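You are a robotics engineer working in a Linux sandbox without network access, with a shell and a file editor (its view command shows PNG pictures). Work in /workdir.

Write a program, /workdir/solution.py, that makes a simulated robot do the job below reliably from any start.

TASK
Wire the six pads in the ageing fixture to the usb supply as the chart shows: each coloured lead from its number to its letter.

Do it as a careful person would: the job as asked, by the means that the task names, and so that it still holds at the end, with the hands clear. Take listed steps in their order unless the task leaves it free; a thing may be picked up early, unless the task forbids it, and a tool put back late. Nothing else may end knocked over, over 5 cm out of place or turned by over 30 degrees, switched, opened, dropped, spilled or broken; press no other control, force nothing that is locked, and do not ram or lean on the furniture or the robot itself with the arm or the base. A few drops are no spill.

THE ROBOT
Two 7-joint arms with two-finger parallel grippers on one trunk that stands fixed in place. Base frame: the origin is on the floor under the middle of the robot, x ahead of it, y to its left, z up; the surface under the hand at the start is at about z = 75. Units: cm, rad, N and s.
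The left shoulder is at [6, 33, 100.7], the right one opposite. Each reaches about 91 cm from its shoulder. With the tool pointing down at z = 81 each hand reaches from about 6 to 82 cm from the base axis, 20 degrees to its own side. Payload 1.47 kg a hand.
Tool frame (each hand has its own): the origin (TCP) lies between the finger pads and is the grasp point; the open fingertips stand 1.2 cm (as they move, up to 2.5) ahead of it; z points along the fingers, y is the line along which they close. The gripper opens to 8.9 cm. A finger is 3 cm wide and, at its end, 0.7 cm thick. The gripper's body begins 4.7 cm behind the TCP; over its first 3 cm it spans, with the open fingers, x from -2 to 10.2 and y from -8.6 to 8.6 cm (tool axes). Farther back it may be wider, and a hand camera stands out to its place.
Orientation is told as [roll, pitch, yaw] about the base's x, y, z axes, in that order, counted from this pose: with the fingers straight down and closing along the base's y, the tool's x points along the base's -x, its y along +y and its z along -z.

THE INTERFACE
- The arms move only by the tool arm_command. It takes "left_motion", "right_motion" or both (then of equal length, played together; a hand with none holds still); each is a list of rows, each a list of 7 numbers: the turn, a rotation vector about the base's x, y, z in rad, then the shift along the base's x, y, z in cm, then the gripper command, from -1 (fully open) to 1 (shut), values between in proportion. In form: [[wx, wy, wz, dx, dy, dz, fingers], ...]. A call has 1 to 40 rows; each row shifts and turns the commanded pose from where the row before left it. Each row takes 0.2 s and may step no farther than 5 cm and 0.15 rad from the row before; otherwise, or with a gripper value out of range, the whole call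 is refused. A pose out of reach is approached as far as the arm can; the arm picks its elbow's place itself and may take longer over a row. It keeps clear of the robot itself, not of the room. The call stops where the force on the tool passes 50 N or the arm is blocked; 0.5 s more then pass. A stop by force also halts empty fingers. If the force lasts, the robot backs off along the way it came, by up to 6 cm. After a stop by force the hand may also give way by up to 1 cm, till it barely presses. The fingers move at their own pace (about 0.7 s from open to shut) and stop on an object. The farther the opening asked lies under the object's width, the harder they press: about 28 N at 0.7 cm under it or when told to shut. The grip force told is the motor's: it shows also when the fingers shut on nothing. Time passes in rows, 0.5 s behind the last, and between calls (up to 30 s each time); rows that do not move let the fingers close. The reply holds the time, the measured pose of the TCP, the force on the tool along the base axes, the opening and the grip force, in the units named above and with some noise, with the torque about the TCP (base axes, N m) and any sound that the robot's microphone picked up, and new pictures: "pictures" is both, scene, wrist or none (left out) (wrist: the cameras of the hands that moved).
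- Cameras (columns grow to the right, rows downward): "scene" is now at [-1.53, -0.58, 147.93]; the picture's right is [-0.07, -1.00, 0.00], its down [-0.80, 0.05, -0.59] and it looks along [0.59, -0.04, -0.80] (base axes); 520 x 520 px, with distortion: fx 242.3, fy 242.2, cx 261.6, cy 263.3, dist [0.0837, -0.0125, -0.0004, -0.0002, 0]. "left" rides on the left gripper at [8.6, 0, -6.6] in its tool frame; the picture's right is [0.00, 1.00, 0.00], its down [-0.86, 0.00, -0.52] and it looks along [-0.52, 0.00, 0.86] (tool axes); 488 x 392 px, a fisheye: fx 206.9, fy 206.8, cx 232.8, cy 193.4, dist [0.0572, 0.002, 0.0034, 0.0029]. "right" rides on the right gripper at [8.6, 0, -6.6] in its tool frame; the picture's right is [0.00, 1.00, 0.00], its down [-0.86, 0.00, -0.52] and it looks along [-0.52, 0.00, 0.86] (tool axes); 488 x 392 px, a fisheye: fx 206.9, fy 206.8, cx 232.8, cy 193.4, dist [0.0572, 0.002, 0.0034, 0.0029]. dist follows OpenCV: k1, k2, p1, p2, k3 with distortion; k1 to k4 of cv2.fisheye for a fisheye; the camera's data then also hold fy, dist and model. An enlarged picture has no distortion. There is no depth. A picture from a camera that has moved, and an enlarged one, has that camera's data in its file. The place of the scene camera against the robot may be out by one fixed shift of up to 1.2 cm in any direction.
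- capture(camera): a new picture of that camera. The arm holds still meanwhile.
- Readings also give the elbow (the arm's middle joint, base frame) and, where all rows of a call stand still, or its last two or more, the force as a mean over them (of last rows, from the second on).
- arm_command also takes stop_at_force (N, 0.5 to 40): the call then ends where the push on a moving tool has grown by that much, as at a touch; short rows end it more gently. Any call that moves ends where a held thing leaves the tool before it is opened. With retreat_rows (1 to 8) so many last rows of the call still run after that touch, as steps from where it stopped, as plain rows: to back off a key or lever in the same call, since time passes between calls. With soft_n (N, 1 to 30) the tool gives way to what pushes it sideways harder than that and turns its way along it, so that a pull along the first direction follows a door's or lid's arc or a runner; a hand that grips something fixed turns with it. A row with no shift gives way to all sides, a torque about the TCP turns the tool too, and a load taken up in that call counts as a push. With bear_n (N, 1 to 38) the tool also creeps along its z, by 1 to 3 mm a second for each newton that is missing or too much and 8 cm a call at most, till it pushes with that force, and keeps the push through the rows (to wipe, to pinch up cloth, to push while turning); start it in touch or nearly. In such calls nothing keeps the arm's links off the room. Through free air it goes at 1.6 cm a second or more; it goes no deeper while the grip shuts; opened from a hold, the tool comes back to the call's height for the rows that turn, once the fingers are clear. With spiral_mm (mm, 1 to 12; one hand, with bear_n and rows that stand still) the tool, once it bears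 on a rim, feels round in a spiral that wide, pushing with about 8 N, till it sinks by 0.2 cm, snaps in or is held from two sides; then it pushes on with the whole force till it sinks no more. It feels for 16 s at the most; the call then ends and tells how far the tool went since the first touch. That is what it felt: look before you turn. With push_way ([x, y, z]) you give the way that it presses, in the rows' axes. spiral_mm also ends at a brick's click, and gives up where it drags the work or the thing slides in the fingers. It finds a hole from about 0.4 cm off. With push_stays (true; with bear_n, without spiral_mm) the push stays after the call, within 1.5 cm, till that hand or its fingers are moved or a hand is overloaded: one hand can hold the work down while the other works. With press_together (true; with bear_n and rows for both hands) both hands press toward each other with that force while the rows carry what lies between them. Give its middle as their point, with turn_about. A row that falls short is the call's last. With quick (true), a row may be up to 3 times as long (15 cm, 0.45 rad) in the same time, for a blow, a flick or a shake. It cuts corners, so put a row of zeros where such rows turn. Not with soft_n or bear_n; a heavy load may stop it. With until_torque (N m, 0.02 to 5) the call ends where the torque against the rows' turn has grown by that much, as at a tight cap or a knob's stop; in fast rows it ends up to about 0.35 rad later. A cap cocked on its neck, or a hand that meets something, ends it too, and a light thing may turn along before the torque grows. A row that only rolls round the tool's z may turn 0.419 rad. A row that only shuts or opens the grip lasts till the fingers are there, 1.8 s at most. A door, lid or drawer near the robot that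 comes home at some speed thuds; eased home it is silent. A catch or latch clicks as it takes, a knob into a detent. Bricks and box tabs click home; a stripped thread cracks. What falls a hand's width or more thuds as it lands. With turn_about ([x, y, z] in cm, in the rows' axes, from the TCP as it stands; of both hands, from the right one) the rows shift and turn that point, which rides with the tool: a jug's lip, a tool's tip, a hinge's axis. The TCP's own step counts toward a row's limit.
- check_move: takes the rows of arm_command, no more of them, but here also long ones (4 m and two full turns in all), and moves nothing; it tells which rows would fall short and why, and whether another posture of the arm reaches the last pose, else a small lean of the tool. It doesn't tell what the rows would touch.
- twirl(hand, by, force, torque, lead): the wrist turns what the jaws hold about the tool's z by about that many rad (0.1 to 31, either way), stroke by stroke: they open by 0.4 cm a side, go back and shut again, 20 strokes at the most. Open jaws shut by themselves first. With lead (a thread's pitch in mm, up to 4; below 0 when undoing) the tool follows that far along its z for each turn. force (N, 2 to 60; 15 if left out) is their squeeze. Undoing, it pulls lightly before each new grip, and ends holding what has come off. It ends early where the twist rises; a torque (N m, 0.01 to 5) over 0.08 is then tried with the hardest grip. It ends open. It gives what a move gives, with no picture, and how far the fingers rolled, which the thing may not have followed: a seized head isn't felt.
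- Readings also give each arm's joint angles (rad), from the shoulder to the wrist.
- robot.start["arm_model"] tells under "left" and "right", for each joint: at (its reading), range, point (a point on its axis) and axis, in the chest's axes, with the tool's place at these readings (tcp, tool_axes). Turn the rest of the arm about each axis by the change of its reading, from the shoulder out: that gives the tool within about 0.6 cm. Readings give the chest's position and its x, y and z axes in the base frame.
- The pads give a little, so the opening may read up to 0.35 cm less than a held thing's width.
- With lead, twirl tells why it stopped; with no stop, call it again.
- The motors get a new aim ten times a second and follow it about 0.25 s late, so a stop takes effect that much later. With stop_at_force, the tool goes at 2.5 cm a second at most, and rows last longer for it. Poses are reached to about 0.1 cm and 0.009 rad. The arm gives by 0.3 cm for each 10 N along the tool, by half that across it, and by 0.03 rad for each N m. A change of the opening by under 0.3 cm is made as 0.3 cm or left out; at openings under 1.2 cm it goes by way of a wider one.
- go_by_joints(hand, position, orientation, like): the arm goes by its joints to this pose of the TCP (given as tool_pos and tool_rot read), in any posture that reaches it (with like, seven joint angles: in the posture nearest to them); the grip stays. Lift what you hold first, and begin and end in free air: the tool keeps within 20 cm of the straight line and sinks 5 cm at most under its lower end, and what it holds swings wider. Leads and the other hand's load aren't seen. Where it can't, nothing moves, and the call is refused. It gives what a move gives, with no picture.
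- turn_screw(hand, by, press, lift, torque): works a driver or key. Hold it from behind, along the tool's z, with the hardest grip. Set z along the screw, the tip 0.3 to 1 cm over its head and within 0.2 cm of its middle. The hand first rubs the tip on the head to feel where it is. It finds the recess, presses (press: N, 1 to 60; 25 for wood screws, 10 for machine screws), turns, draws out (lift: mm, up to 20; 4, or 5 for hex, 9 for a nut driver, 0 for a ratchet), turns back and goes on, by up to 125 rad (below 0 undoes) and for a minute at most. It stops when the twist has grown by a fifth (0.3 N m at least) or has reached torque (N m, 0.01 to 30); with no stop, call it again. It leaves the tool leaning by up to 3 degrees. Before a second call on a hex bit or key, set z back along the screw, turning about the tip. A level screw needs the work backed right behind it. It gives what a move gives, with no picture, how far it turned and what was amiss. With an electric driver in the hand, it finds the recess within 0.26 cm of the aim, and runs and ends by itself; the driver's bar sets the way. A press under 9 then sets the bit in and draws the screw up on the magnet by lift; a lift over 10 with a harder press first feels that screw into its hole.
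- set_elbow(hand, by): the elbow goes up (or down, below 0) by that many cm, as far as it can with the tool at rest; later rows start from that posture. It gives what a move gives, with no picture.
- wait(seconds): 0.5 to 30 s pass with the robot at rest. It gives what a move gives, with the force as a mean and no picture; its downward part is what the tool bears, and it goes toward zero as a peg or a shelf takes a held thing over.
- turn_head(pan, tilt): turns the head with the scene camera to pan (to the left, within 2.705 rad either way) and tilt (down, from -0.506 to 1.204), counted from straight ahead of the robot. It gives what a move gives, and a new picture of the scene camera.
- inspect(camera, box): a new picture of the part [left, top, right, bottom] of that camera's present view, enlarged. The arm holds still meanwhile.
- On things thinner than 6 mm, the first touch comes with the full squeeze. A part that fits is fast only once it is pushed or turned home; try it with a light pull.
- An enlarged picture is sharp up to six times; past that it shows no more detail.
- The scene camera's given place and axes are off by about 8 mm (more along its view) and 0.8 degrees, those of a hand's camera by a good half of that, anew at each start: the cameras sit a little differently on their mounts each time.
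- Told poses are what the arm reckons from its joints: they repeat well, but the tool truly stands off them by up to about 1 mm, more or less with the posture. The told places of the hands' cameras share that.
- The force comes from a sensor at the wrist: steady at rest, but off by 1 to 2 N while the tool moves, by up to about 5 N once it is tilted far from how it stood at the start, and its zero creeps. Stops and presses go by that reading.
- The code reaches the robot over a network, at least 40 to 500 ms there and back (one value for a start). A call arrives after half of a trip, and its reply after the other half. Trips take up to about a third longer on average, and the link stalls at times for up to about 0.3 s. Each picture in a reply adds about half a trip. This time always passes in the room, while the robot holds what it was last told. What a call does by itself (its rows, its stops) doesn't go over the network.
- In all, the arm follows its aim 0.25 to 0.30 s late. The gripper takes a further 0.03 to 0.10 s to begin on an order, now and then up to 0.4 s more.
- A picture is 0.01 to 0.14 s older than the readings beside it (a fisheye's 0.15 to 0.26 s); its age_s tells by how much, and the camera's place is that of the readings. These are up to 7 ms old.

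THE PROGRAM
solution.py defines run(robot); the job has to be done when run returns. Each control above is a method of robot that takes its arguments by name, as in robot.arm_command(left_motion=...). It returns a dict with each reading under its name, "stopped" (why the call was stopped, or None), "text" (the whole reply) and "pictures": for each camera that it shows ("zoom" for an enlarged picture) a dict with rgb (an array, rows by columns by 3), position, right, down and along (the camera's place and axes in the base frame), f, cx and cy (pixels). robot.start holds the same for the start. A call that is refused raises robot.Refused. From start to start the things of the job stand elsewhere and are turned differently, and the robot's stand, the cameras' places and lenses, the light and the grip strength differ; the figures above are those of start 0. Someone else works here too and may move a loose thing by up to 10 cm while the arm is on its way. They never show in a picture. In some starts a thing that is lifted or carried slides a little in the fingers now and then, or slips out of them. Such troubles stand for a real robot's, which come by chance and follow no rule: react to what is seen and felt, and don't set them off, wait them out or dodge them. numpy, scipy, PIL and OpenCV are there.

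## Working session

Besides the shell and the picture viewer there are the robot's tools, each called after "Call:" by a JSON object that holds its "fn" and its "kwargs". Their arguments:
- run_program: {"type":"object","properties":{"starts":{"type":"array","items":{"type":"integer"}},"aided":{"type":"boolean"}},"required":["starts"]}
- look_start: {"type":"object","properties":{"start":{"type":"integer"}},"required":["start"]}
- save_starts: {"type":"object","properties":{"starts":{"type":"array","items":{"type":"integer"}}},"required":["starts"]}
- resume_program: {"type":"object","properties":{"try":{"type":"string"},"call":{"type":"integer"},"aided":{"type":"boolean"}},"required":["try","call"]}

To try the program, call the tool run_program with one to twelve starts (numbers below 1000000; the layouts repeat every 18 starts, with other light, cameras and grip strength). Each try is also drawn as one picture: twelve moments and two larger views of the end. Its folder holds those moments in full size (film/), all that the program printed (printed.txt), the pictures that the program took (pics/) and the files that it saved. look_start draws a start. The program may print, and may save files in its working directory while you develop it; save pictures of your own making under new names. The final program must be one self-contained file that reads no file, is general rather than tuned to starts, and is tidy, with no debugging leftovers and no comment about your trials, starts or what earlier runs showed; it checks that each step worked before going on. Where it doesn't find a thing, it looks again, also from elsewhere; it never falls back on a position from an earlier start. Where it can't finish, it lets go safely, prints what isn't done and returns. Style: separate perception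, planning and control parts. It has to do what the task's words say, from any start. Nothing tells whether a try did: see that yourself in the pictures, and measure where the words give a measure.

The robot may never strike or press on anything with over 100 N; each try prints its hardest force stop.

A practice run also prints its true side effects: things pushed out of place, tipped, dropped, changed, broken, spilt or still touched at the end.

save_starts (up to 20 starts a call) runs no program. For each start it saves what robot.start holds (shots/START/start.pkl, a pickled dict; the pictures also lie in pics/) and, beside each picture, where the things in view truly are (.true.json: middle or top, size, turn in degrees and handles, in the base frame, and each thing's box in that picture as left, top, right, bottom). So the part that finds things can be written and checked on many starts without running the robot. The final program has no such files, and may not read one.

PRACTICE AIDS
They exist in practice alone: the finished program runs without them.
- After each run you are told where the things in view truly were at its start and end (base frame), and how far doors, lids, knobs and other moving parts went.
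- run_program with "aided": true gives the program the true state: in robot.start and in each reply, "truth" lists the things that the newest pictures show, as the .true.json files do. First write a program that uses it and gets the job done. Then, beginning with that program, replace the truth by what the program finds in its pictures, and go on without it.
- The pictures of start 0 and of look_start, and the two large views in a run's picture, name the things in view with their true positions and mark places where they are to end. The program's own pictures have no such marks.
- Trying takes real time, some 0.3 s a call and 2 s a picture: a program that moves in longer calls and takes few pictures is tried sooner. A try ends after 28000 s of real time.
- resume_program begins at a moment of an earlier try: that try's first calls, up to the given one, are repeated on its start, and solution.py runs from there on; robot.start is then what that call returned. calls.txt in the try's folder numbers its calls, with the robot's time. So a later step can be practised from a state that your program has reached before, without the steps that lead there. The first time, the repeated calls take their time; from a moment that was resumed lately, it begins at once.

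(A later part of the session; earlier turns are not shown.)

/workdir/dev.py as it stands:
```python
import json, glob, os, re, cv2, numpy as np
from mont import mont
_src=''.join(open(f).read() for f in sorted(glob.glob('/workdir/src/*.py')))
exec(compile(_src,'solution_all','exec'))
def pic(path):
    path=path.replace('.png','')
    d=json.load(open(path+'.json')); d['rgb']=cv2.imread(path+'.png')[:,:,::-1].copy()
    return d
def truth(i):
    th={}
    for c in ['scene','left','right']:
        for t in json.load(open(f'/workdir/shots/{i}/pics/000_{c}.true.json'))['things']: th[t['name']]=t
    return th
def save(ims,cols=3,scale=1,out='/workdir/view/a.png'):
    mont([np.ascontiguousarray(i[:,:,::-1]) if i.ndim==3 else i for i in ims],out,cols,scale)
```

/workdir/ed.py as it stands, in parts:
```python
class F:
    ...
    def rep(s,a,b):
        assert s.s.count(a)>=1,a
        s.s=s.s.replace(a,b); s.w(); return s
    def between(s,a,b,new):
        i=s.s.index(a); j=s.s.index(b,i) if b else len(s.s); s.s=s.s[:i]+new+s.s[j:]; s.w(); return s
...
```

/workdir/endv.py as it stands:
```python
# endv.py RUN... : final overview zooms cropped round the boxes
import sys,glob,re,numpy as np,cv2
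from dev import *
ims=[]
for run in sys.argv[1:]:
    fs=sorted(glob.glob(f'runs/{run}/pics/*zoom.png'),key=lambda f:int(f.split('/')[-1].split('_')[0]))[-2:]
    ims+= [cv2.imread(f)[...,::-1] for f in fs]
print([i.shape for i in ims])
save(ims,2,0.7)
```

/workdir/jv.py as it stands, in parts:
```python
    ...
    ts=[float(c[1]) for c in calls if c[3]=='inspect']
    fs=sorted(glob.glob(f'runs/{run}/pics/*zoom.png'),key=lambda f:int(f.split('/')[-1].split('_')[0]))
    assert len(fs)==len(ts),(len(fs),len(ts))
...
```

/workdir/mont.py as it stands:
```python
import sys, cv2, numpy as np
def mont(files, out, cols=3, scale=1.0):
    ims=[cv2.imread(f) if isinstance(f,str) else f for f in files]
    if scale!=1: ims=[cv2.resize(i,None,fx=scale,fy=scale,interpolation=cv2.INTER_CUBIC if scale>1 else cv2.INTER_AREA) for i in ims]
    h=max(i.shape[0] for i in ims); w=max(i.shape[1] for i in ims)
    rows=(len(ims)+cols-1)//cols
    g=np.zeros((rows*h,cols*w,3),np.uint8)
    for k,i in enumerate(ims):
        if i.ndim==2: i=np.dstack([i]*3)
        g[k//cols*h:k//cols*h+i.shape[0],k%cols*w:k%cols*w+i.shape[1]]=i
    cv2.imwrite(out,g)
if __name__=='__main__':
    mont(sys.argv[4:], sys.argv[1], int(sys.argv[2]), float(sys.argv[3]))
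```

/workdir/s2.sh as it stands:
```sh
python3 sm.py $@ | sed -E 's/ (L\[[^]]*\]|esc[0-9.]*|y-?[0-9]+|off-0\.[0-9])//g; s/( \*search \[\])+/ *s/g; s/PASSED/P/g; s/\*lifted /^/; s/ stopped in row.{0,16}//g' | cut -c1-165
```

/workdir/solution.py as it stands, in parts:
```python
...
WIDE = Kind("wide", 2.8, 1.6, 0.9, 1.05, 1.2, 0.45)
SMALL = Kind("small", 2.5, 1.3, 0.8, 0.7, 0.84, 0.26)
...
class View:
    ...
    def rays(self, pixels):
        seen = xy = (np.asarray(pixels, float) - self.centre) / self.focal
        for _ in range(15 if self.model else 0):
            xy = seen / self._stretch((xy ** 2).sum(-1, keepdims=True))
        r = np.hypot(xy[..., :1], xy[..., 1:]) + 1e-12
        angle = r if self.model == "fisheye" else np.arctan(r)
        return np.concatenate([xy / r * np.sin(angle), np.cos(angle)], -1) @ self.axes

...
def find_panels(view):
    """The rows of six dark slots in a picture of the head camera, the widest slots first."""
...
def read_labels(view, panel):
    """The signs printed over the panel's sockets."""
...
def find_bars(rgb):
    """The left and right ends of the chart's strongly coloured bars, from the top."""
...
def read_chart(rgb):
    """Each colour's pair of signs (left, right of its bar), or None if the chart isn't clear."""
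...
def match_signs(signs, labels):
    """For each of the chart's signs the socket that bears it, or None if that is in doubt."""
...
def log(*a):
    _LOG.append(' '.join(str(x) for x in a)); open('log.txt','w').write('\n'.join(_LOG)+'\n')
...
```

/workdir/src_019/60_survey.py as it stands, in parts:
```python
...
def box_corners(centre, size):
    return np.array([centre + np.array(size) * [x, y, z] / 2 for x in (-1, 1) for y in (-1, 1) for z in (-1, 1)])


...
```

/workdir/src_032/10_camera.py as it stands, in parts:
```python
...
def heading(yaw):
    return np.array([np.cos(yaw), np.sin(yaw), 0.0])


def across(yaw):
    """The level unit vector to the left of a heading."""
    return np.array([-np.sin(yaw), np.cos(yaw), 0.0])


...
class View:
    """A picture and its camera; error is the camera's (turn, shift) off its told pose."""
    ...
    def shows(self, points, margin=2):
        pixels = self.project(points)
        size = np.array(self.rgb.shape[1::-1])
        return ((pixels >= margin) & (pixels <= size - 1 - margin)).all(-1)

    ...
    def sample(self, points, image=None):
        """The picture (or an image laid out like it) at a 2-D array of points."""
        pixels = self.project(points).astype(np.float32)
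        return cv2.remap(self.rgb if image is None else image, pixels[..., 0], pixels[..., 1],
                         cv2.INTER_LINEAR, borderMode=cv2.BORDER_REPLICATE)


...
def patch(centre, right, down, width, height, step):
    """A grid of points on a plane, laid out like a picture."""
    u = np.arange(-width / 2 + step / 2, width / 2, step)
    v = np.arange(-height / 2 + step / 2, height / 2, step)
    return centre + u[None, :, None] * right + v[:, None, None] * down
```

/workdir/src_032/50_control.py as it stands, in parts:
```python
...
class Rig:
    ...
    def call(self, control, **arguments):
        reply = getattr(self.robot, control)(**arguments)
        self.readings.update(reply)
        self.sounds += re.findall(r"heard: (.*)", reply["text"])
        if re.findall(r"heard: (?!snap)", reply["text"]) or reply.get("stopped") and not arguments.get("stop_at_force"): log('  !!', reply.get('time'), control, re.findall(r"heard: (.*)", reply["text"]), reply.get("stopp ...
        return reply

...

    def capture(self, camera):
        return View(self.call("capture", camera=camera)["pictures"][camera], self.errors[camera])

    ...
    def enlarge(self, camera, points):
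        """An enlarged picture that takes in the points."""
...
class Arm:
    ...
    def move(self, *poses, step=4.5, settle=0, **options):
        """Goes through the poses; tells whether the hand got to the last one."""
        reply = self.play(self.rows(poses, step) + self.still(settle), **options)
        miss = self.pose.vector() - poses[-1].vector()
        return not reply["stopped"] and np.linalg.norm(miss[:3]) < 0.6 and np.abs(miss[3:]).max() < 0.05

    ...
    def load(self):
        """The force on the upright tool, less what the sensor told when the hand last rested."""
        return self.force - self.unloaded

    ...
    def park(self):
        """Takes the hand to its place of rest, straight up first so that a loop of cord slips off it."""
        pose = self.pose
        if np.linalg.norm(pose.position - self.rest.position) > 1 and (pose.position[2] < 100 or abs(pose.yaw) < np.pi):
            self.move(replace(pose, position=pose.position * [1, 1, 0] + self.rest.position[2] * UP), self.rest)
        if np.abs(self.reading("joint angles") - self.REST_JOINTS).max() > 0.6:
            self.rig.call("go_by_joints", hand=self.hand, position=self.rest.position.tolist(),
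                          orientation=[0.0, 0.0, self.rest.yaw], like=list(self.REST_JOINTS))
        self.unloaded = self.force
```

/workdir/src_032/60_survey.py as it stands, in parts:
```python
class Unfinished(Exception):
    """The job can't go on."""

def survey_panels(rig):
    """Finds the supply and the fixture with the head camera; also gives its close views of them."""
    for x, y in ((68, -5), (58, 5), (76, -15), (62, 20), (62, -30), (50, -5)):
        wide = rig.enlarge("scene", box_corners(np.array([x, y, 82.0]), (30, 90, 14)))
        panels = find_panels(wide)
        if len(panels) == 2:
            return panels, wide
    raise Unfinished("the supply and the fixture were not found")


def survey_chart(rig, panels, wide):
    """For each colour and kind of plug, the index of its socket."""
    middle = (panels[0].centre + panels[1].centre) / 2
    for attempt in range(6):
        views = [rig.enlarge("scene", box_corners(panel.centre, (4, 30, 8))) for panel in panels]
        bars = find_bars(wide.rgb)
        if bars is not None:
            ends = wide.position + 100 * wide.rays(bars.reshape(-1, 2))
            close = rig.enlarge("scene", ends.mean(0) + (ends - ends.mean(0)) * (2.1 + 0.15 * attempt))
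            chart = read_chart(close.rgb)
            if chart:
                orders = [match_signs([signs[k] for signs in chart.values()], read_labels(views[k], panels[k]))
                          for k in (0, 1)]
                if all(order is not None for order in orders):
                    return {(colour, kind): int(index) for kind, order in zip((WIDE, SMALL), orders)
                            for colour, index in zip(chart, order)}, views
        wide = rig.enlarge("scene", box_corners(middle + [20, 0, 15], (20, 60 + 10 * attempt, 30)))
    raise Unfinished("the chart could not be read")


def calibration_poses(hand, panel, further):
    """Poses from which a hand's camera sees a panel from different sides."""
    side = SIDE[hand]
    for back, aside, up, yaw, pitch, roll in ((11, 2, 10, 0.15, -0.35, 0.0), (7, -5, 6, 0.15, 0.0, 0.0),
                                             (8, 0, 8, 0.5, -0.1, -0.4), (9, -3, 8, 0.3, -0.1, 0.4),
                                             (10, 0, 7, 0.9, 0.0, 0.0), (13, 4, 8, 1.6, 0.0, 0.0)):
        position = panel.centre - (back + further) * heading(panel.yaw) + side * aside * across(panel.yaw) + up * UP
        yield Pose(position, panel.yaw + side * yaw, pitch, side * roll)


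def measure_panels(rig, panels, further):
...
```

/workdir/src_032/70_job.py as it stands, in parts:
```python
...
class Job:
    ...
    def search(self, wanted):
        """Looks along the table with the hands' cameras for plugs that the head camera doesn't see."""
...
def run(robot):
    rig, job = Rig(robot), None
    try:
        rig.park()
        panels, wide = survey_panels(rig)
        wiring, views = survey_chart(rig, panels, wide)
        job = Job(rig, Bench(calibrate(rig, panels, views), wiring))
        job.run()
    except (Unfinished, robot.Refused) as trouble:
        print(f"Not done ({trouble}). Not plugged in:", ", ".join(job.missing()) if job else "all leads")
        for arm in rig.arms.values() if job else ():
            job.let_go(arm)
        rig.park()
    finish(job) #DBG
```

```bash
cd /workdir && for s in 93 89 103 85; do echo == $s; sh s2.sh 032_start$s; done 2>&1 | cut -c1-260
```

```text
== 93
0 52 0+12 wwhite 52,7 r MOVE  => dn0.50 g0.0
1 91 0+12 wwhite 52,7 r MOVE in1  => g1.63 laid(48 1 0.15)
2 145 0+12 swhite 56,6 r SWEEP => dn0.69
3 173 0+12 swhite 56,6 r SWEEP => dn0.28 swept
4 209 0+12 swhite 53,6 r SWEEP => swept
5 242 0+12 sblue 54,-6 r lean-0.17  => g1.37 t-0.12 p S20 
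6 315 1+11 wblue 50,-6 l  => g1.63 t0.25 p S19 
7 381 2+10 swhite 50,6 s1.09 r off-1.1 in-1 => en0.16 dn0.15 g1.33 t0.04 p S19 
8 457 3+9 wwhite 47,-0 l in-1 => g1.63 t0.10 p S19 
9 537 4+8 sred 45,7 r  => g1.33 t0.18 p S19 
10 599 5+6 wred 41,4 l  => g1.63 t0.15 p S19 
11 658 6+5 worange 35,-7 l  => g1.63 t0.21 p S19 
12 718 7+4 sorange 39,-7 r in2  => g1.33 t-0.04 p S19 
13 797 8+3 wblack 37,14 l PULL at(41,23) by(3,5) => g0.27
14 830 8+4 wblack 38,19 l => g1.63 *stop0.9 SNAG[1.0, 2.5, -0.6] *slack2.6>0.2 laid(48 13 0.38)
15 889 8+4 wblack 46,13 l  => g1.79 h1.63 !!['pop'] None t0.43 p JAM t0.17 p JAM laid(45 3 0.83) OUT red wide
16 1012 7+5 wred 52,13 r PULL at(43,-2) by(-4,-15) => g0.27
17 1048 7+5 wred 51,11 r SWEEP => dn0.13 swept
18 1075 7+5 wred 51,11 l PULL at(49,3) by(-8,-14) => g0.3 *stop1.9 SNAG[1.8, 2.9, 1.0] *slack3.2>0.9
19 1111 7+5 wred 50,11 l in1 => en0.21 dn0.21 g1.67 t0.59 p S22 
20 1186 8+4 wblack 44,4 l off-1.0 => dn0.76 *wider 0.11 1213s [44.05, 4.08, 77.81, -0.01, 0.0, 0.5] F [-0.2, 0.2, 0.8] w 3.88 0.1the force on the too g1.63 t0.05 p S
21 1254 9+3 sblack 35,12 r  => g1.29 t0.04 p S19 
22 1328 10+2 syellow 36,-14 l  => g1.29 t0.08 p S17 
23 1385 11+1 wyellow 32,-15 l  => g1.63 t0.23 p S19 
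== 89
0 48 0+12 wwhite 50,4 r MOVE  => g1.64 laid(46 7 0.09)
1 101 0+12 swhite 54,4 r SWEEP => swept
2 131 0+12 sblue 53,-8 r in-1 lean-0.17  => g1.36 t0.23 p S22 [-0.07 0.18]
3 216 1+11 wblue 49,-9 l in1 => g1.64 t0.12 p S19 
4 287 2+10 swhite 50,4 r in-2 => g1.33 t0.09 p S19 
5 361 3+9 wwhite 45,5 l  => g1.64 t0.33 p S19 
6 429 4+8 sred 45,15 r  => g1.33 t0.08 p S19 
7 494 5+7 wred 41,12 l  => g1.64 t0.33 p S19 
8 558 6+6 wblack 32,15 l  => g1.64 t0.30 p S19 
9 624 7+5 sblack 45,26 l MOVE off-1.8 => g0.0 !!['pop'] None OUT red wide
10 663 6+6 wred 45,27 l in2 => !!['thud'] None en0.11 dn0.11 g1.68 t1.65! laid(47 9 0.27)
11 737 6+6 sblack 44,23 r in-1 => en0.18 dn0.17 g1.33 t-0.44 p*3 S19 [-0.00 -0.30]
12 837 7+5 wred 45,-0 s1.02 l in1 => ld0.53 g0.88
13 875 7+5 wred 45,-1 l PASS off-1.3 in2 => en0.99 dn1.04 *wider 0.03 901s [44.67, -1.09, 77.73, 0.0, 0.0, -0.58] F [0.0, 0.1, 0.3] w 3.87 0.1 g1.68 t1.68! !!['pop']
14 953 6+6 sblack 53,-25 r  => g1.33 t0.23 p S19 
15 1003 7+5 wred 45,23 l PASS off-1.2 in2  => g1.85 h1.89 ^1.89 P0.0 laid(41 10 0.43)
16 1097 7+5 wred 39,11 l PASS off-1.2 => dn0.13 g1.85 h1.79 ^1.79 P0.96 P1.64 t0.53 p S19 
17 1229 8+4 syellow 34,-11 l  => g1.33 t0.01 p S19 
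18 1287 9+3 wyellow 31,-12 l  => g1.64 t0.18 p S19 
19 1353 10+2 worange 38,-0 r PULL at(39,-6) by(0,-6) => g0.33
20 1382 10+2 worange 38,-6 l => g1.64 t0.15 p S19 
21 1442 11+1 sorange 41,0 l PULL at(43,-13) by(-3,-8) => g0.29
22 1491 11+1 sorange 43,-5 r PULL at(43,-12) by(-3,-5) => g0.33
23 1518 11+1 sorange 44,-9 r => g1.27 t0.29 p S19 
== 103
0 46 0+12 swhite 64,-11 r MOVE lean0.17  => g1.36 laid(56 -13 0.36)
1 94 0+12 sblue 63,-27 r in-1 lean-0.17 => ld0.11 g1.36 t0.22 p S20 [-0.02 0.21]
2 172 1+11 wblue 59,-29 r PULL at(59,-40) by(-8,-9) => dn0.34 g0.32
3 206 1+11 wblue 56,-39 r MOVE in2 => g1.65 laid(46 -19 0.09)
4 274 1+11 wblue 46,-18 l => g1.65 t0.12 p S17 
5 339 2+10 wwhite 60,-13 r  => g1.65 t0.15 p S19 
6 393 3+9 swhite 56,-13 r in-2 => g1.36 *stop0.8 *stop1.5 !!['pop']G[-0.2, -0.3, 0.0] laid(49 -20 0.13) OUT blue wide
7 454 2+10 wblue 60,-3 s1.06 l off-1.0 in-2 => en0.18 dn0.14 g0.0
8 491 2+9 wblue 58,1 l in1 => g1.65 t0.16 p S20 
9 554 3+8 swhite 51,-17 r  => g1.33 t0.21 p S19 
10 615 4+7 sorange 59,-19 r => g1.28 t0.29 p S19 
11 686 5+6 worange 56,-20 r in2 => en0.21 dn0.21 g1.65 t0.28 p S17 
12 753 6+5 wblack 46,-11 r  => g1.65 t0.25 p S19 
13 809 7+4 sblack 49,-12 r  => dn0.12 g1.28 t0.28 p S19 
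14 872 8+3 wred 50,0 l PULL at(52,8) by(8,5) => g0.29
15 903 8+4 wred 50,0 l => g1.65 t0.23 p S17 
16 966 9+3 sred 58,4 r  => g1.33 t0.24 p S19 
17 1025 10+2 syellow 45,-29 r => g1.28 t0.17 p S19 
18 1086 11+1 wyellow 40,-25 l => g1.65 t0.09 p S19 
== 85
0 46 0+12 swhite 64,-11 r MOVE off-1.2 lean0.17  => g1.37 laid(56 -13 0.33)
1 92 0+12 sblue 63,-27 r in-1 lean-0.17 => g1.37 t0.21 p S20 
2 170 1+11 wblue 59,-29 r PULL at(59,-40) by(-8,-9) => dn0.31 g0.31
3 205 1+11 wblue 56,-39 r PULL at(52,-46) by(-5,-7) => g0.28
4 256 1+11 wblue 50,-45 r MOVE  => g1.65 laid(47 -19 0.23)
5 318 1+11 wblue 47,-18 l  => g1.65 t0.28 p S17 
6 384 2+10 wwhite 60,-13 r  => g1.65 t0.16 p S19 
7 438 3+9 swhite 56,-13 r => dn0.17 g1.32 t0.28 p*3 S20 [0.02 -0.16]
8 518 4+8 sorange 59,-19 s0.84 r off-1.1 in-2 => g1.32 t0.22 p S19 
9 589 5+7 worange 56,-19 r in1 => en0.18 dn0.18 g1.65 t0.22 p S19 
10 657 6+6 wred 49,0 l in2 => en0.17 dn0.20 g1.65 t0.14 p S19 
11 728 7+5 sred 54,1 r in-2  => g1.32 t-0.60 p S19 
12 795 8+4 wblack 46,-11 r  => g1.65 t0.26 p S17 
13 846 9+3 sblack 49,-11 s0.96 r in2 => g1.32 t0.22 p S19 
14 915 10+2 syellow 45,-29 r  => g1.29 t0.17 p S17 
15 972 11+1 wyellow 39,-22 l  => g1.65 t0.13 p S19 
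```

```bash
cd /workdir && python3 endv.py 032_start93 032_start85
```

```text
[(520, 520, 3), (520, 520, 3), (520, 520, 3), (520, 520, 3)]
```

View /workdir/view/a.png

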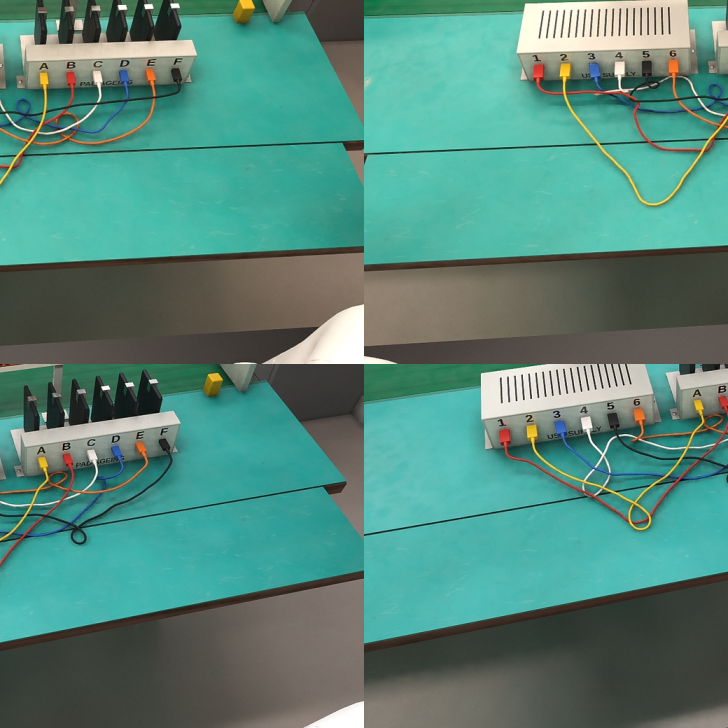

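```bash
cd /workdir && cat dev.py; cat t10.py; cat > t17.py <<'E'
# t17.py RUN x y : crops of all scene zooms round a point at socket height
import sys,glob,json,numpy as np,cv2
from dev import *
run=sys.argv[1]; p=np.array([float(sys.argv[2]),float(sys.argv[3]),79.2]); W=float(sys.argv[4]) if len(sys.argv)>4 else 22
ims=[]
for f in sorted(glob.glob(f'runs/{run}/pics/*zoom.png'),key=lambda f:int(f.split('/')[-1].split('_')[0])):
    v=View(pic(f))
    if v.position[2]<130 or not v.shows(p,40): continue
    if ims and ims[-1][0]>=int(f.split('/')[-1].split('_')[0])-1: ims.pop()
    im=v.sample(patch(p+[-3,0,0],-across(0.),-heading(0.),W,14,0.08)).copy()
    cv2.putText(im,f.split('/')[-1].split('_')[0],(2,12),0,0.45,(255,255,0),1)
    ims.append((int(f.split('/')[-1].split('_')[0]),im))
save([i for _,i in ims],4,1.0)
E
python3 t17.py 032_start85 67 2.8
```

```text
import json, glob, os, re, cv2, numpy as np
from mont import mont
_src=''.join(open(f).read() for f in sorted(glob.glob('/workdir/src/*.py')))
exec(compile(_src,'solution_all','exec'))
def pic(path):
    path=path.replace('.png','')
    d=json.load(open(path+'.json')); d['rgb']=cv2.imread(path+'.png')[:,:,::-1].copy()
    return d
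def truth(i):
    th={}
    for c in ['scene','left','right']:
        for t in json.load(open(f'/workdir/shots/{i}/pics/000_{c}.true.json'))['things']: th[t['name']]=t
    return th
def save(ims,cols=3,scale=1,out='/workdir/view/a.png'):
    mont([np.ascontiguousarray(i[:,:,::-1]) if i.ndim==3 else i for i in ims],out,cols,scale)
from dev import *
from t9 import *
ims=[]
for a in sys.argv[1:]:
    run,i=a.split(':'); ps,err=calib(run)
    vs=[View(pic(z),err['scene']) for z in overviews(run)[int(i)]]
    mid=(ps[0].centre+ps[1].centre)/2
    P=patch(np.array([mid[0]-13,mid[1],75.4]),np.array([0,-1.,0]),np.array([-1.,0,0]),75,36,0.15)
    out=np.zeros(P.shape,np.uint8)
    for v in vs:
        m=v.shows(P); out[m]=np.clip(v.sample(P,levelled(v))[m]*255,0,255)
    for g in (0,10,20): out[int((5+g)/0.15),::6]=255
    cv2.putText(out,a[4:],(4,230),0,0.5,(255,255,0),1); ims.append(out)
save(ims,3,1)
```

View /workdir/view/a.png

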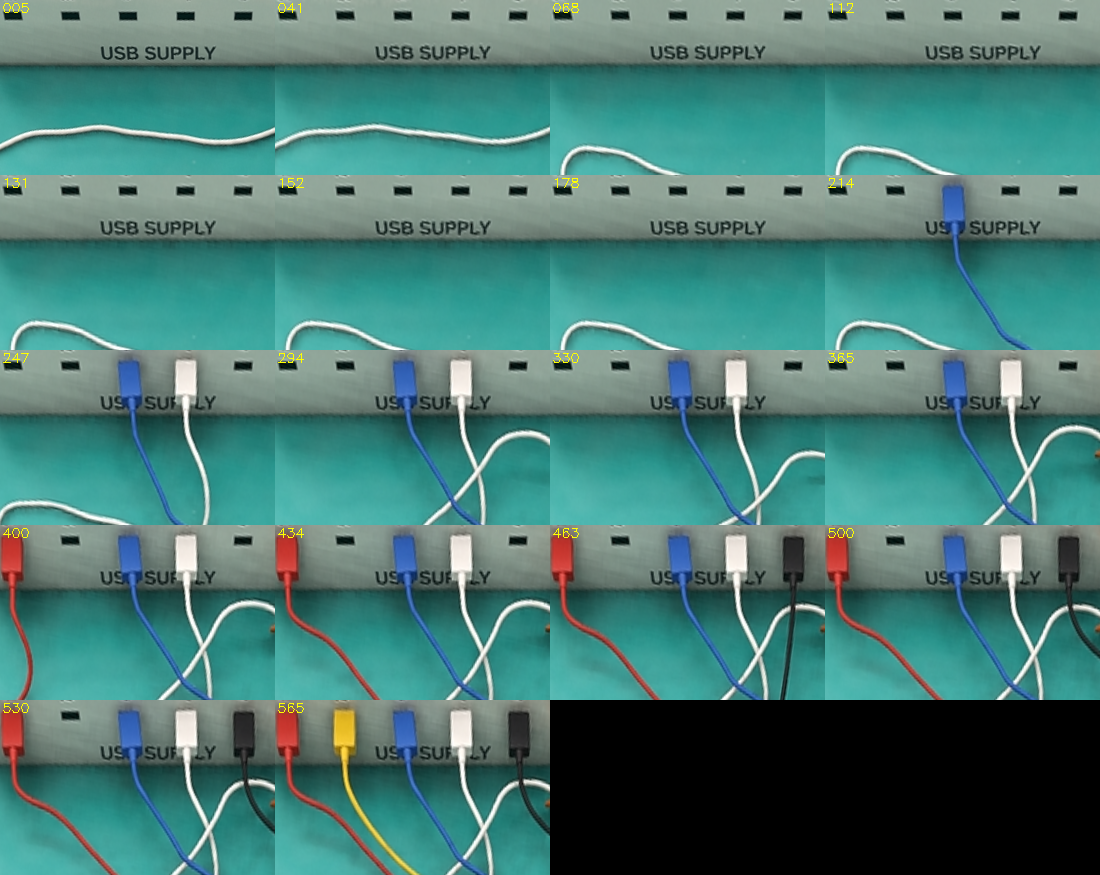

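```bash
cd /workdir && awk '/^624 /,/^737 /' runs/032_start89/log.txt | cut -c1-220; cat cl.py; python3 t10.py 032_start89:9 032_start89:10 032_start89:11 032_start89:12 032_start89:13 032_start89:14
```

```text
624 seated 7 seen 5 small black (46.4 26.4) -177deg s1.43 | l MOVE off-1.1 in-2 yaw183 lean0.00 esc2.5 cost7.7 entry
  close ['small black (45.8 26.0) 176deg s1.28']
  plan small black (45.8 26.0) 176deg s1.28 | l MOVE off-1.8 in0 yaw176 lean0.00 esc2.5 cost8.1 entry[-0.9  0.5]
  landed 0.04 640s [48.44, 25.32, 78.54, 0.0, 0.0, 3.06] F [0.1, 0.1, 0.7] w 0.0 19.5 
  down 0.06 649s [47.61, 25.87, 77.76, 0.0, 0.0, 3.06] F [0.5, -0.2, 0.8] w 1.89 0.1 
  grip 651s [47.6, 25.88, 77.76, 0.0, 0.0, 3.07] F [-0.1, -0.1, 0.5] w 0.0 0.2 
  !! 663.3 arm_command ['pop'] None
  OUT red wide
663 seated 6 seen 6 wide red (45.7 27.2) 76deg s1.42 | l direct off-0.7 in2 yaw76 lean0.00 esc3.0 cost1.4 entry
  close ['wide red (45.4 27.3) 69deg s1.32']
  plan wide red (45.4 27.3) 69deg s1.32 | l direct off-0.7 in2 yaw69 lean0.00 esc3.0 cost1.4 entry[0. 0.]
  landed 0.04 675s [45.84, 28.49, 78.64, 0.0, 0.0, 1.21] F [0.1, 0.0, 1.7] w 0.0 21.1 
  !! 678.8 arm_command ['thud'] None
  entered 0.11 683s [45.9, 28.52, 77.81, 0.0, 0.01, 1.21] F [-0.2, 0.0, 1.1] w 2.27 0.1 stopped in row 6 (left hand): the force on the too
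  down 0.11 687s [45.21, 26.65, 77.81, 0.0, 0.01, 1.21] F [0.2, 0.6, 1.3] w 2.27 0.0 stopped in row 2 (left hand): the force on the too
  grip 688s [45.23, 26.64, 77.83, 0.0, 0.01, 1.21] F [0.3, 0.0, 0.5] w 1.68 26.7 
  carried 691s [46.3, 29.49, 78.57, 0.0, 0.01, 1.21] F [0.1, -0.1, 0.4] w 1.68 27.1 
  carried 694s [46.29, 29.46, 83.98, 0.0, 0.01, 1.21] F [-0.2, 0.2, 0.2] w 1.68 26.5 
  carried 695s [46.28, 29.43, 83.96, -0.0, -0.0, 1.21] F [0.3, 0.2, 0.0] w 1.68 26.8 
  carried 698s [51.47, 26.77, 84.02, 0.0, 0.0, 0.0] F [0.1, 0.1, 0.2] w 1.68 26.6 
  carried 700s [54.04, 26.8, 83.98, -0.0, 0.0, 0.0] F [-0.3, 0.4, 0.2] w 1.68 26.6 
  touch 1.65 False
  carried 710s [51.39, 26.73, 84.07, -0.0, 0.0, -0.0] F [0.3, 0.2, 0.1] w 1.68 26.5 
  carried 719s [46.51, 8.93, 84.12, -0.0, 0.0, -0.0] F [0.1, 0.2, -0.1] w 1.68 25.9 
  carried 720s [46.52, 8.69, 83.97, -0.0, 0.0, -0.0] F [-0.1, 0.1, -0.1] w 1.68 26.6 
  laid 725s [46.51, 8.81, 77.82, -0.0, -0.0, -0.0] F [0.0, 0.0, 0.5] w 1.68 26.2 stopped in row 7 (left hand): the force on the too
737 seated 6 seen 6 small black (45.2 23.0) -40deg s1.66 | r direct off-0.9 in-2 yaw-40 lean0.00 esc2.5 cost2.4 entry
# close looks of given actions: cl.py RUN:idx ...
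from dev import *
from ov import overviews
import sys
def num(f): return int(os.path.basename(f).split('_')[0])
def close(run,i,k=0):
    o=overviews(run); zs=sorted(glob.glob(f'runs/{run}/pics/*zoom.png'),key=num)
    return [z for z in zs if num(z)>num(o[i][1])][k]
if __name__=='__main__':
    ims=[]
    for a in sys.argv[1:]:
        run,i,*k=a.split(':'); im=pic(close(run,int(i),int(k[0]) if k else 0))['rgb']; im=cv2.resize(im,(372,372),interpolation=cv2.INTER_AREA)
        cv2.putText(im,a[9:],(4,16),0,0.55,(255,255,0),2); ims.append(im)
    save(ims,4,1)
```

View /workdir/view/a.png

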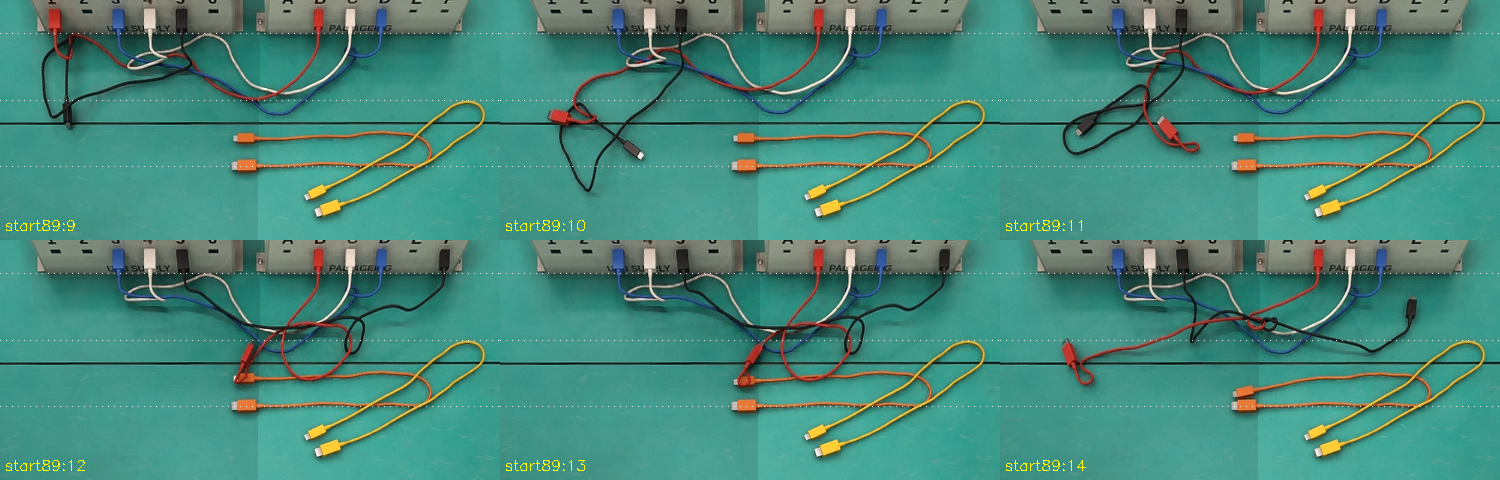

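```bash
cd /workdir && for s in 86 73 79; do echo == $s; sh s2.sh 032_start$s; done 2>&1 | cut -c1-200
```

```text
== 86
0 52 0+12 wwhite 55,-2 r MOVE  => g1.66 laid(50 -3 0.15)
1 103 0+12 swhite 59,-1 r SWEEP => dn-0.11 swept
2 138 0+12 sblue 58,-26 r lean-0.17  => g1.37 t-0.04 p S20 [-0.01 0.16]
3 220 1+11 wblue 55,-22 r  => g1.66 t0.14 p S19 [-0.17 0.02]
4 295 2+10 swhite 55,-2 r  => g1.33 t0.12 p S19 
5 355 3+9 wwhite 47,-7 l off-1.0 => g1.66 t0.07 p S19 
6 428 4+8 wred 45,9 l => g1.66 t-0.00 p S19 
7 497 5+7 sred 52,7 r  => g1.33 t0.16 p S19 
8 558 6+6 wblack 37,4 l => g1.66 t-0.06 p S17 
9 631 7+5 sblack 42,2 r in1  => g1.33 t0.18 p S19 
10 710 8+4 syellow 46,-11 r in2 => g1.33 t-0.03 p S19 
11 785 9+3 wyellow 42,-10 l  => g1.66 t0.27 p S19 
12 850 10+2 sorange 48,-17 s0.66 r PULL at(51,-20) by(2,-6) => g0.32
13 894 10+2 sorange 49,-18 l MOVE off1.6  => g1.33 laid(43 -24 0.14)
14 939 10+2 worange 45,-20 l => dn0.13 g1.66 t0.21 p S19 
15 1001 11+1 sorange 43,-8 r in1 => en0.12 dn0.15 g1.33 t0.03 p*2 JAM t0.16 p*2 JAM laid(52 -39 0.74)
16 1142 11+1 sorange 52,-38 r  => g1.51 h1.51 ^1.51 laid(52 -44 0.48)
17 1192 11+1 sorange 55,-23 s0.65 r PULL at(56,-30) by(-3,-5) => g0.0 *s
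18 1246 11+1 sorange 52,-38 s0.00 r PULL at(53,-40) by(-13,9) => g0.0
19 1267 11+1 sorange 51,-42 r PASS off-1.4  => dn0.15 g1.37 t-0.21 p*17 JAM t0.71 p laid(47 -35 2.26)
20 1468 11+1 sorange 49,-36 r PASS off-1.4  => g1.37 P0.83 P1.3 t0.12 p S17 
== 73
0 46 0+12 wblue 56,-20 r MOVE  => g1.64 laid(51 -20 0.14)
1 101 0+12 sblue 60,-21 r SWEEP => dn0.45 swept
2 135 0+12 swhite 58,-6 r SWEEP => dn-0.11 swept
3 165 0+11 sblue 58,-21 r lean-0.17  => g1.36 t0.14 p S21 
4 245 1+10 wblue 51,-19 l  => g1.64 t0.07 p S20 [0.12 0.14]
5 318 2+10 swhite 55,-6 l PULL at(57,10) by(-11,17) => dn0.18 g0.28
6 359 2+10 wwhite 51,13 l PULL at(47,22) by(-6,6) => dn0.14 g0.24
7 397 2+10 wwhite 45,19 l in-1  => g1.64 t0.20 p S19 
8 467 3+9 swhite 55,-4 l MOVE off-1.4 in-1 => g1.32 laid(47 -7 0.19)
9 529 3+9 swhite 46,-8 r  => g1.32 t0.00 p S20 
10 605 4+8 sred 54,-9 l PULL at(52,7) by(-5,11) => g0.28
11 642 4+8 sred 52,-0 r => dn0.17 g1.32 t0.07 p S19 
12 710 5+7 wred 52,-4 l off-1.2 in-1 => slide
13 753 5+7 wred 52,-4 l => g1.64 t0.25 p S19 
14 814 6+6 wblack 40,4 l  => g1.64 t0.31 p S17 
15 875 7+5 sblack 52,6 s0.92 r PULL at(54,11) by(-5,11) => dn0.15 g0.0
16 903 7+5 sblack 52,6 s0.61 r off-1.2 in-2 => en0.60 dn0.64 *wider 0.46 933s [53.24, 5.89, 78.16, -0.0, -0.0, -3.5] F [-0.8, -1.6, 0.7] w 3.56 0.0 the force on the 
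17 950 7+5 sblack 52,5 r in-1 => en0.62 dn0.62 *wider 0.55 977s [52.75, 5.19, 78.25, 0.0, 0.0, -3.69] F [-0.9, -0.3, 0.2] w 3.6 0.2 the force on the to g0.0
18 993 7+5 sblack 50,4 r => g1.32 t0.05 p S19 
19 1074 8+4 sorange 48,-28 r PULL at(50,-38) by(-3,-12) => g0.28
20 1105 8+4 sorange 48,-27 r  => g1.27 t0.10 p*3 S19 
21 1179 9+3 worange 47,-39 r  => g1.64 t0.29 p S20 
22 1248 10+2 syellow 40,-18 r  => g1.32 t0.16 p S19 
23 1313 11+1 wyellow 36,-19 l  => g1.64 t0.11 p S19 
== 79
0 41 0+12 swhite 47,12 r PULL at(45,18) by(-5,3) => g0.32
1 79 0+12 sblue 48,-11 r lean-0.17  => g1.36 t0.00 p S21 
2 152 1+11 wblue 44,-9 l  => g1.64 t0.30 p S19 
3 214 2+10 sred 43,1 r in2 => g1.32 t-0.03 p S19 
4 273 3+9 wred 38,2 l  => g1.64 t0.31 p S19 
5 334 4+8 swhite 44,15 r PULL at(41,23) by(-6,6) => g0.27
6 369 4+8 wwhite 43,11 l in-1  => g1.64 t0.24 p S19 
7 433 5+7 swhite 40,22 r  => g1.28 t0.14 p S19 
8 496 6+6 sorange 42,-7 r in-2 => en0.21 slide
9 535 6+6 sorange 42,-6 r in-1 => en0.16 slide
10 574 6+6 worange 36,-8 l  => g1.64 t0.26 p S19 
11 628 7+5 sorange 44,-4 l PULL at(43,-17) by(-11,-4) => g0.27
12 661 7+5 sorange 42,-10 r in-2  => g1.36 t-1.31 laid(42 -24 0.16)
13 717 7+5 sorange 44,-24 r  => g1.32 t0.17 p S19 
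14 761 8+4 wblack 26,15 r  => g1.64 t0.25 p S19 
15 817 9+3 sblack 33,3 r in-2  => g1.28 t0.01 p*6 S19 
16 907 10+2 syellow 30,-8 l off-1.4 in-2 => en0.14 dn0.14 g0.27
17 945 10+2 syellow 30,-7 l in-1 => en0.61 dn0.61 *wider 0.05 966s [30.5, -7.91, 77.75, -0.0, -0.0, 1.41] F [1.0, 0.5, 1.0] w 3.59 0.0 g1.32 *stop3.2 SNAG[-1.1, 0.0,
18 992 10+2 syellow 30,1 l  => g1.32 t0.07 p S19 
19 1043 11+1 wyellow 25,-8 l => g1.64 t0.30 p S19 
```

```bash
cd /workdir && python3 - <<'E'
import pickle
s=pickle.load(open('shots/0/start.pkl','rb'))
print({k:(v if k not in('pictures','arm_model','text') else '...') for k,v in s.items()})
print({k:(v if k!='rgb' else v.shape) for k,v in s['pictures']['scene'].items()})
import glob
for f in sorted(glob.glob('shots/*/start.pkl')):
    s=pickle.load(open(f,'rb')); print(f.split('/')[1],[v for k,v in s.items() if 'head' in k],end='; ')
E
grep -l "Not done" runs/0[23]*/printed.txt; grep -h go_by_joints runs/032_*/calls.txt | wc -l; python3 -m pyflakes --version; python3 -m pylint --version; python3 -m pycodestyle --version
```

```text
{'stopped': None, 'text': '...', 'time': 0.0, 'left_tool_pos': [36.05, 15.29, 108.52], 'left_tool_rot': [0.0, 0.0, 0.0], 'left_wrist_force': [0.0, 0.0, 0.0], 'left_wrist_torque': [0.0, 0.0, 0.0], 'left_gripper_width': 8.87, 'left_grip_force': 0.1, 'left_joint angles': [1.098, -0.492, -0.428, 2.119, -0.199, 1.478, -2.407], 'left_elbow': [3.62, 42.6, 128.81], 'right_tool_pos': [44.15, -13.76, 104.61], 'right_tool_rot': [0.0, 0.0, 0.0], 'right_wrist_force': [0.0, 0.0, 0.0], 'right_wrist_torque': [0.0, 0.0, 0.0], 'right_gripper_width': 8.87, 'right_grip_force': 0.0, 'right_joint angles': [1.051, -0.208, -0.529, 2.002, -0.106, 1.321, -2.583], 'right_elbow': [7.5, -35.71, 130.32], 'chest position': [-0.0, 0.02, 100.7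], 'chest axes': [[1.0, 0.0, 0.0], [0.0, 1.0, 0.0], [0.0, 0.0, 1.0]], 'head pan, tilt': [-0.066, 0.935], 'pictures': '...', 'arm_model': '...'}
{'position': array([ -1.53,  -0.58, 147.93]), 'right': array([-0.0665, -0.9978,  0.    ]), 'down': array([-0.8028,  0.0535, -0.5939]), 'along': array([ 0.5926, -0.0395, -0.8045]), 'f': 242.3, 'cx': 261.6, 'cy': 263.3, 'fy': 242.2, 'dist': array([ 0.0837, -0.0125, -0.0004, -0.0002,  0.    ]), 'model': 'radial', 'age_s': 0.104, 'rgb': (520, 520, 3)}
0 [[-0.066, 0.935]]; 1 [[-0.227, 0.895]]; 10 [[-0.073, 0.956]]; 11 [[0.012, 1.014]]; 12 [[0.19, 1.012]]; 13 [[-0.213, 0.916]]; 14 [[-0.012, 0.859]]; 15 [[-0.023, 0.953]]; 16 [[-0.183, 0.93]]; 17 [[0.003, 0.967]]; 2 [[-0.012, 0.908]]; 3 [[-0.07, 0.857]]; 4 [[-0.049, 0.998]]; 5 [[-0.063, 0.834]]; 6 [[0.127, 0.935]]; 7 [[0.072, 0.986]]; 8 [[0.044, 0.86]]; 9 [[0.0, 1.134]]; runs/028_start50/printed.txt
runs/029_start11/printed.txt
runs/029_start12/printed.txt
runs/029_start15/printed.txt
runs/029_start2/printed.txt
runs/029_start9/printed.txt
runs/030_start57/printed.txt
73
python3.13: No module named pyflakes
python3.13: No module named pylint
python3.13: No module named pycodestyle
```

```bash
cd /workdir && python3 - <<'E'
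from ed import F
f=F('src/60_survey.py')
f.between('def survey_panels(rig):','def calibration_poses',
'''def survey_panels(rig):
    """The supply and the fixture as the head camera has them, and the view that shows them; or None."""
    for x, y in ((68, -5), (58, 5), (76, -15), (62, 20), (62, -30), (50, -5)):
        wide = rig.enlarge("scene", box_corners(np.array([x, y, 82.0]), (30, 90, 14)))
        panels = find_panels(wide)
        if len(panels) == 2:
            return panels, wide
    return None


def survey_chart(rig, panels, wide):
    """For each colour and kind of plug the index of its socket, and close views of the panels; or None."""
    middle = (panels[0].centre + panels[1].centre) / 2
    for attempt in range(6):
        views = [rig.enlarge("scene", box_corners(panel.centre, (4, 30, 8))) for panel in panels]
        bars = find_bars(wide.rgb)
        if bars is not None:
            ends = wide.position + 100 * wide.rays(bars.reshape(-1, 2))
            close = rig.enlarge("scene", ends.mean(0) + (ends - ends.mean(0)) * (2.1 + 0.15 * attempt))
            chart = read_chart(close.rgb)
            if chart:
                orders = [match_signs([signs[k] for signs in chart.values()], read_labels(views[k], panels[k]))
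                          for k in (0, 1)]
                if all(order is not None for order in orders):
                    return {(colour, kind): int(index) for kind, order in zip((WIDE, SMALL), orders)
                            for colour, index in zip(chart, order)}, views
        wide = rig.enlarge("scene", box_corners(middle + [20, 0, 15], (20, 60 + 10 * attempt, 30)))
    return None


def survey(rig):
    """The panels, the wiring and close views of the panels; the head turns for another look if need be."""
    pan, tilt = rig.readings["head pan, tilt"]
    for turn in (0.0, 0.15, -0.15, 0.3, -0.3):
        if turn:
            rig.turn_head(pan + turn, tilt - 0.1)
        found = survey_panels(rig)
        chart = found and survey_chart(rig, *found)
        if chart:
            return found[0], *chart
    raise Unfinished("the sockets or the chart could not be made out")


''')
f=F('src/50_control.py')
f.rep('''    def capture(self, camera):''','''    def turn_head(self, pan, tilt):
        self.lenses["scene"] = self.call("turn_head", pan=pan, tilt=tilt)["pictures"]["scene"]

    def capture(self, camera):''')
f.rep('''            self.rig.call("go_by_joints", hand=self.hand, position=self.rest.position.tolist(),
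                          orientation=[0.0, 0.0, self.rest.yaw], like=list(self.REST_JOINTS))
''','''            try:
                self.rig.call("go_by_joints", hand=self.hand, position=self.rest.position.tolist(),
                              orientation=[0.0, 0.0, self.rest.yaw], like=list(self.REST_JOINTS))
            except self.rig.robot.Refused:
                self.move(self.rest)
''')
f=F('src/70_job.py')
f.rep('''        panels, wide = survey_panels(rig)
        wiring, views = survey_chart(rig, panels, wide)
''','''        panels, wiring, views = survey(rig)
''')
E
cat > final.sh <<'E'
#!/bin/bash
# builds the final solution.py without debug lines
cd /workdir; cat src/*.py | grep -v '#DBG' > solution.py; python3 -m py_compile solution.py
E
chmod +x final.sh
python3 - <<'E'
import glob,re
for f in sorted(glob.glob('/workdir/runs/0[23][0-9]_*/log.txt')):
    run=f.split('/')[-2]
    if run[:3] not in('028','030','032'): continue
    L=open(f).read().split('\n')
    for i,l in enumerate(L):
        if l.startswith('  !!') and 'pop' in l:
            t=float(l.split()[1])
            j=i-1
            while j>0 and not re.search(r' (\d+)s \[',L[j]): j-=1
            k=i+1
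            while k<len(L) and not (re.search(r' (\d+)s \[',L[k]) or L[k][:1].isdigit()): k+=1
            print(run,t,'| before:',L[j][:24].strip(),'| after:',L[k][:22].strip() if k<len(L) else '', '|',l[l.index("]")+2:][:20])
E
```

```text
028_start37 405.7 | before: carried 396s [50.28, 1 | after: 406 seated 1 seen 11 w | None
028_start42 512.4 | before: carried 505s [47.74, - | after: carried 512s [45.81, | None
028_start46 1037.1 | before: carried 1036s [54.15, | after: carried 1037s [54.13 | None
028_start50 1181.2 | before: carried 1180s [46.01, | after: carried 1191s [41.65 | stopped in row 5 (ri
028_start50 1602.3 | before: carried 1536s [59.55, | after: 1609 seated 8 seen 4 w | stopped in row 14 (l
028_start50 1728.9 | before: carried 1719s [35.15, | after: 1729 seated 7 seen 5 w | None
030_start55 301.4 | before: carried 293s [50.29, 1 | after: 301 seated 1 seen 11 w | None
030_start57 1250.3 | before: carried 1232s [54.38, | after: 1254 seated 8 seen 3 w | None
030_start57 1829.2 | before: carried 1817s [36.69, | after: carried 1829s [47.44 | stopped in row 12 (l
030_start57 1834.2 | before: carried 1829s [47.44, | after: 1838 seated 9 seen 2 s | None
030_start57 2441.4 | before: carried 2431s [44.05, | after: carried 2452s [38.52 | None
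030_start57 2464.7 | before: carried 2458s [38.75, | after: 2502 seated 9 seen 3 s | None
030_start64 897.1 | before: carried 895s [48.93, - | after: carried 897s [47.09, | None
030_start67 1252.6 | before: carried 1248s [61.02, | after: carried 1258s [51.2, | stopped in row 17 (r
030_start67 1258.2 | before: carried 1248s [61.02, | after: carried 1258s [51.2, | None
030_start67 1543.0 | before: down 0.25 1540s [61.77 | after: swept 1543s [58.71, | None
032_start103 431.0 | before: carried 427s [56.05, - | after: carried 431s [57.18, | stopped in row 8 (ri
032_start89 663.3 | before: grip 651s [47.6, 25.88 | after: 663 seated 6 seen 6 wi | None
032_start89 942.3 | before: carried 937s [46.03, 2 | after: laid 942s [46.06, 26 | stopped in row 7 (le
032_start93 920.8 | before: carried 917s [47.93, 9 | after: carried 921s [51.57, | None
```

```bash
cd /workdir && cat > exp40.py <<'E'
_sp=survey_panels; _n=[0]
def survey_panels(rig):
    _n[0]+=1
    r=_sp(rig); print('try',_n[0],r and [p.centre.round(1).tolist() for p in r[0]])
    return r if _n[0]>2 else None
TIME_CAP=120
E
cat src/*.py dbg.py > solution.py; echo >> solution.py; cat exp40.py >> solution.py; python3 -m py_compile solution.py && echo ok
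```

```text
ok
```

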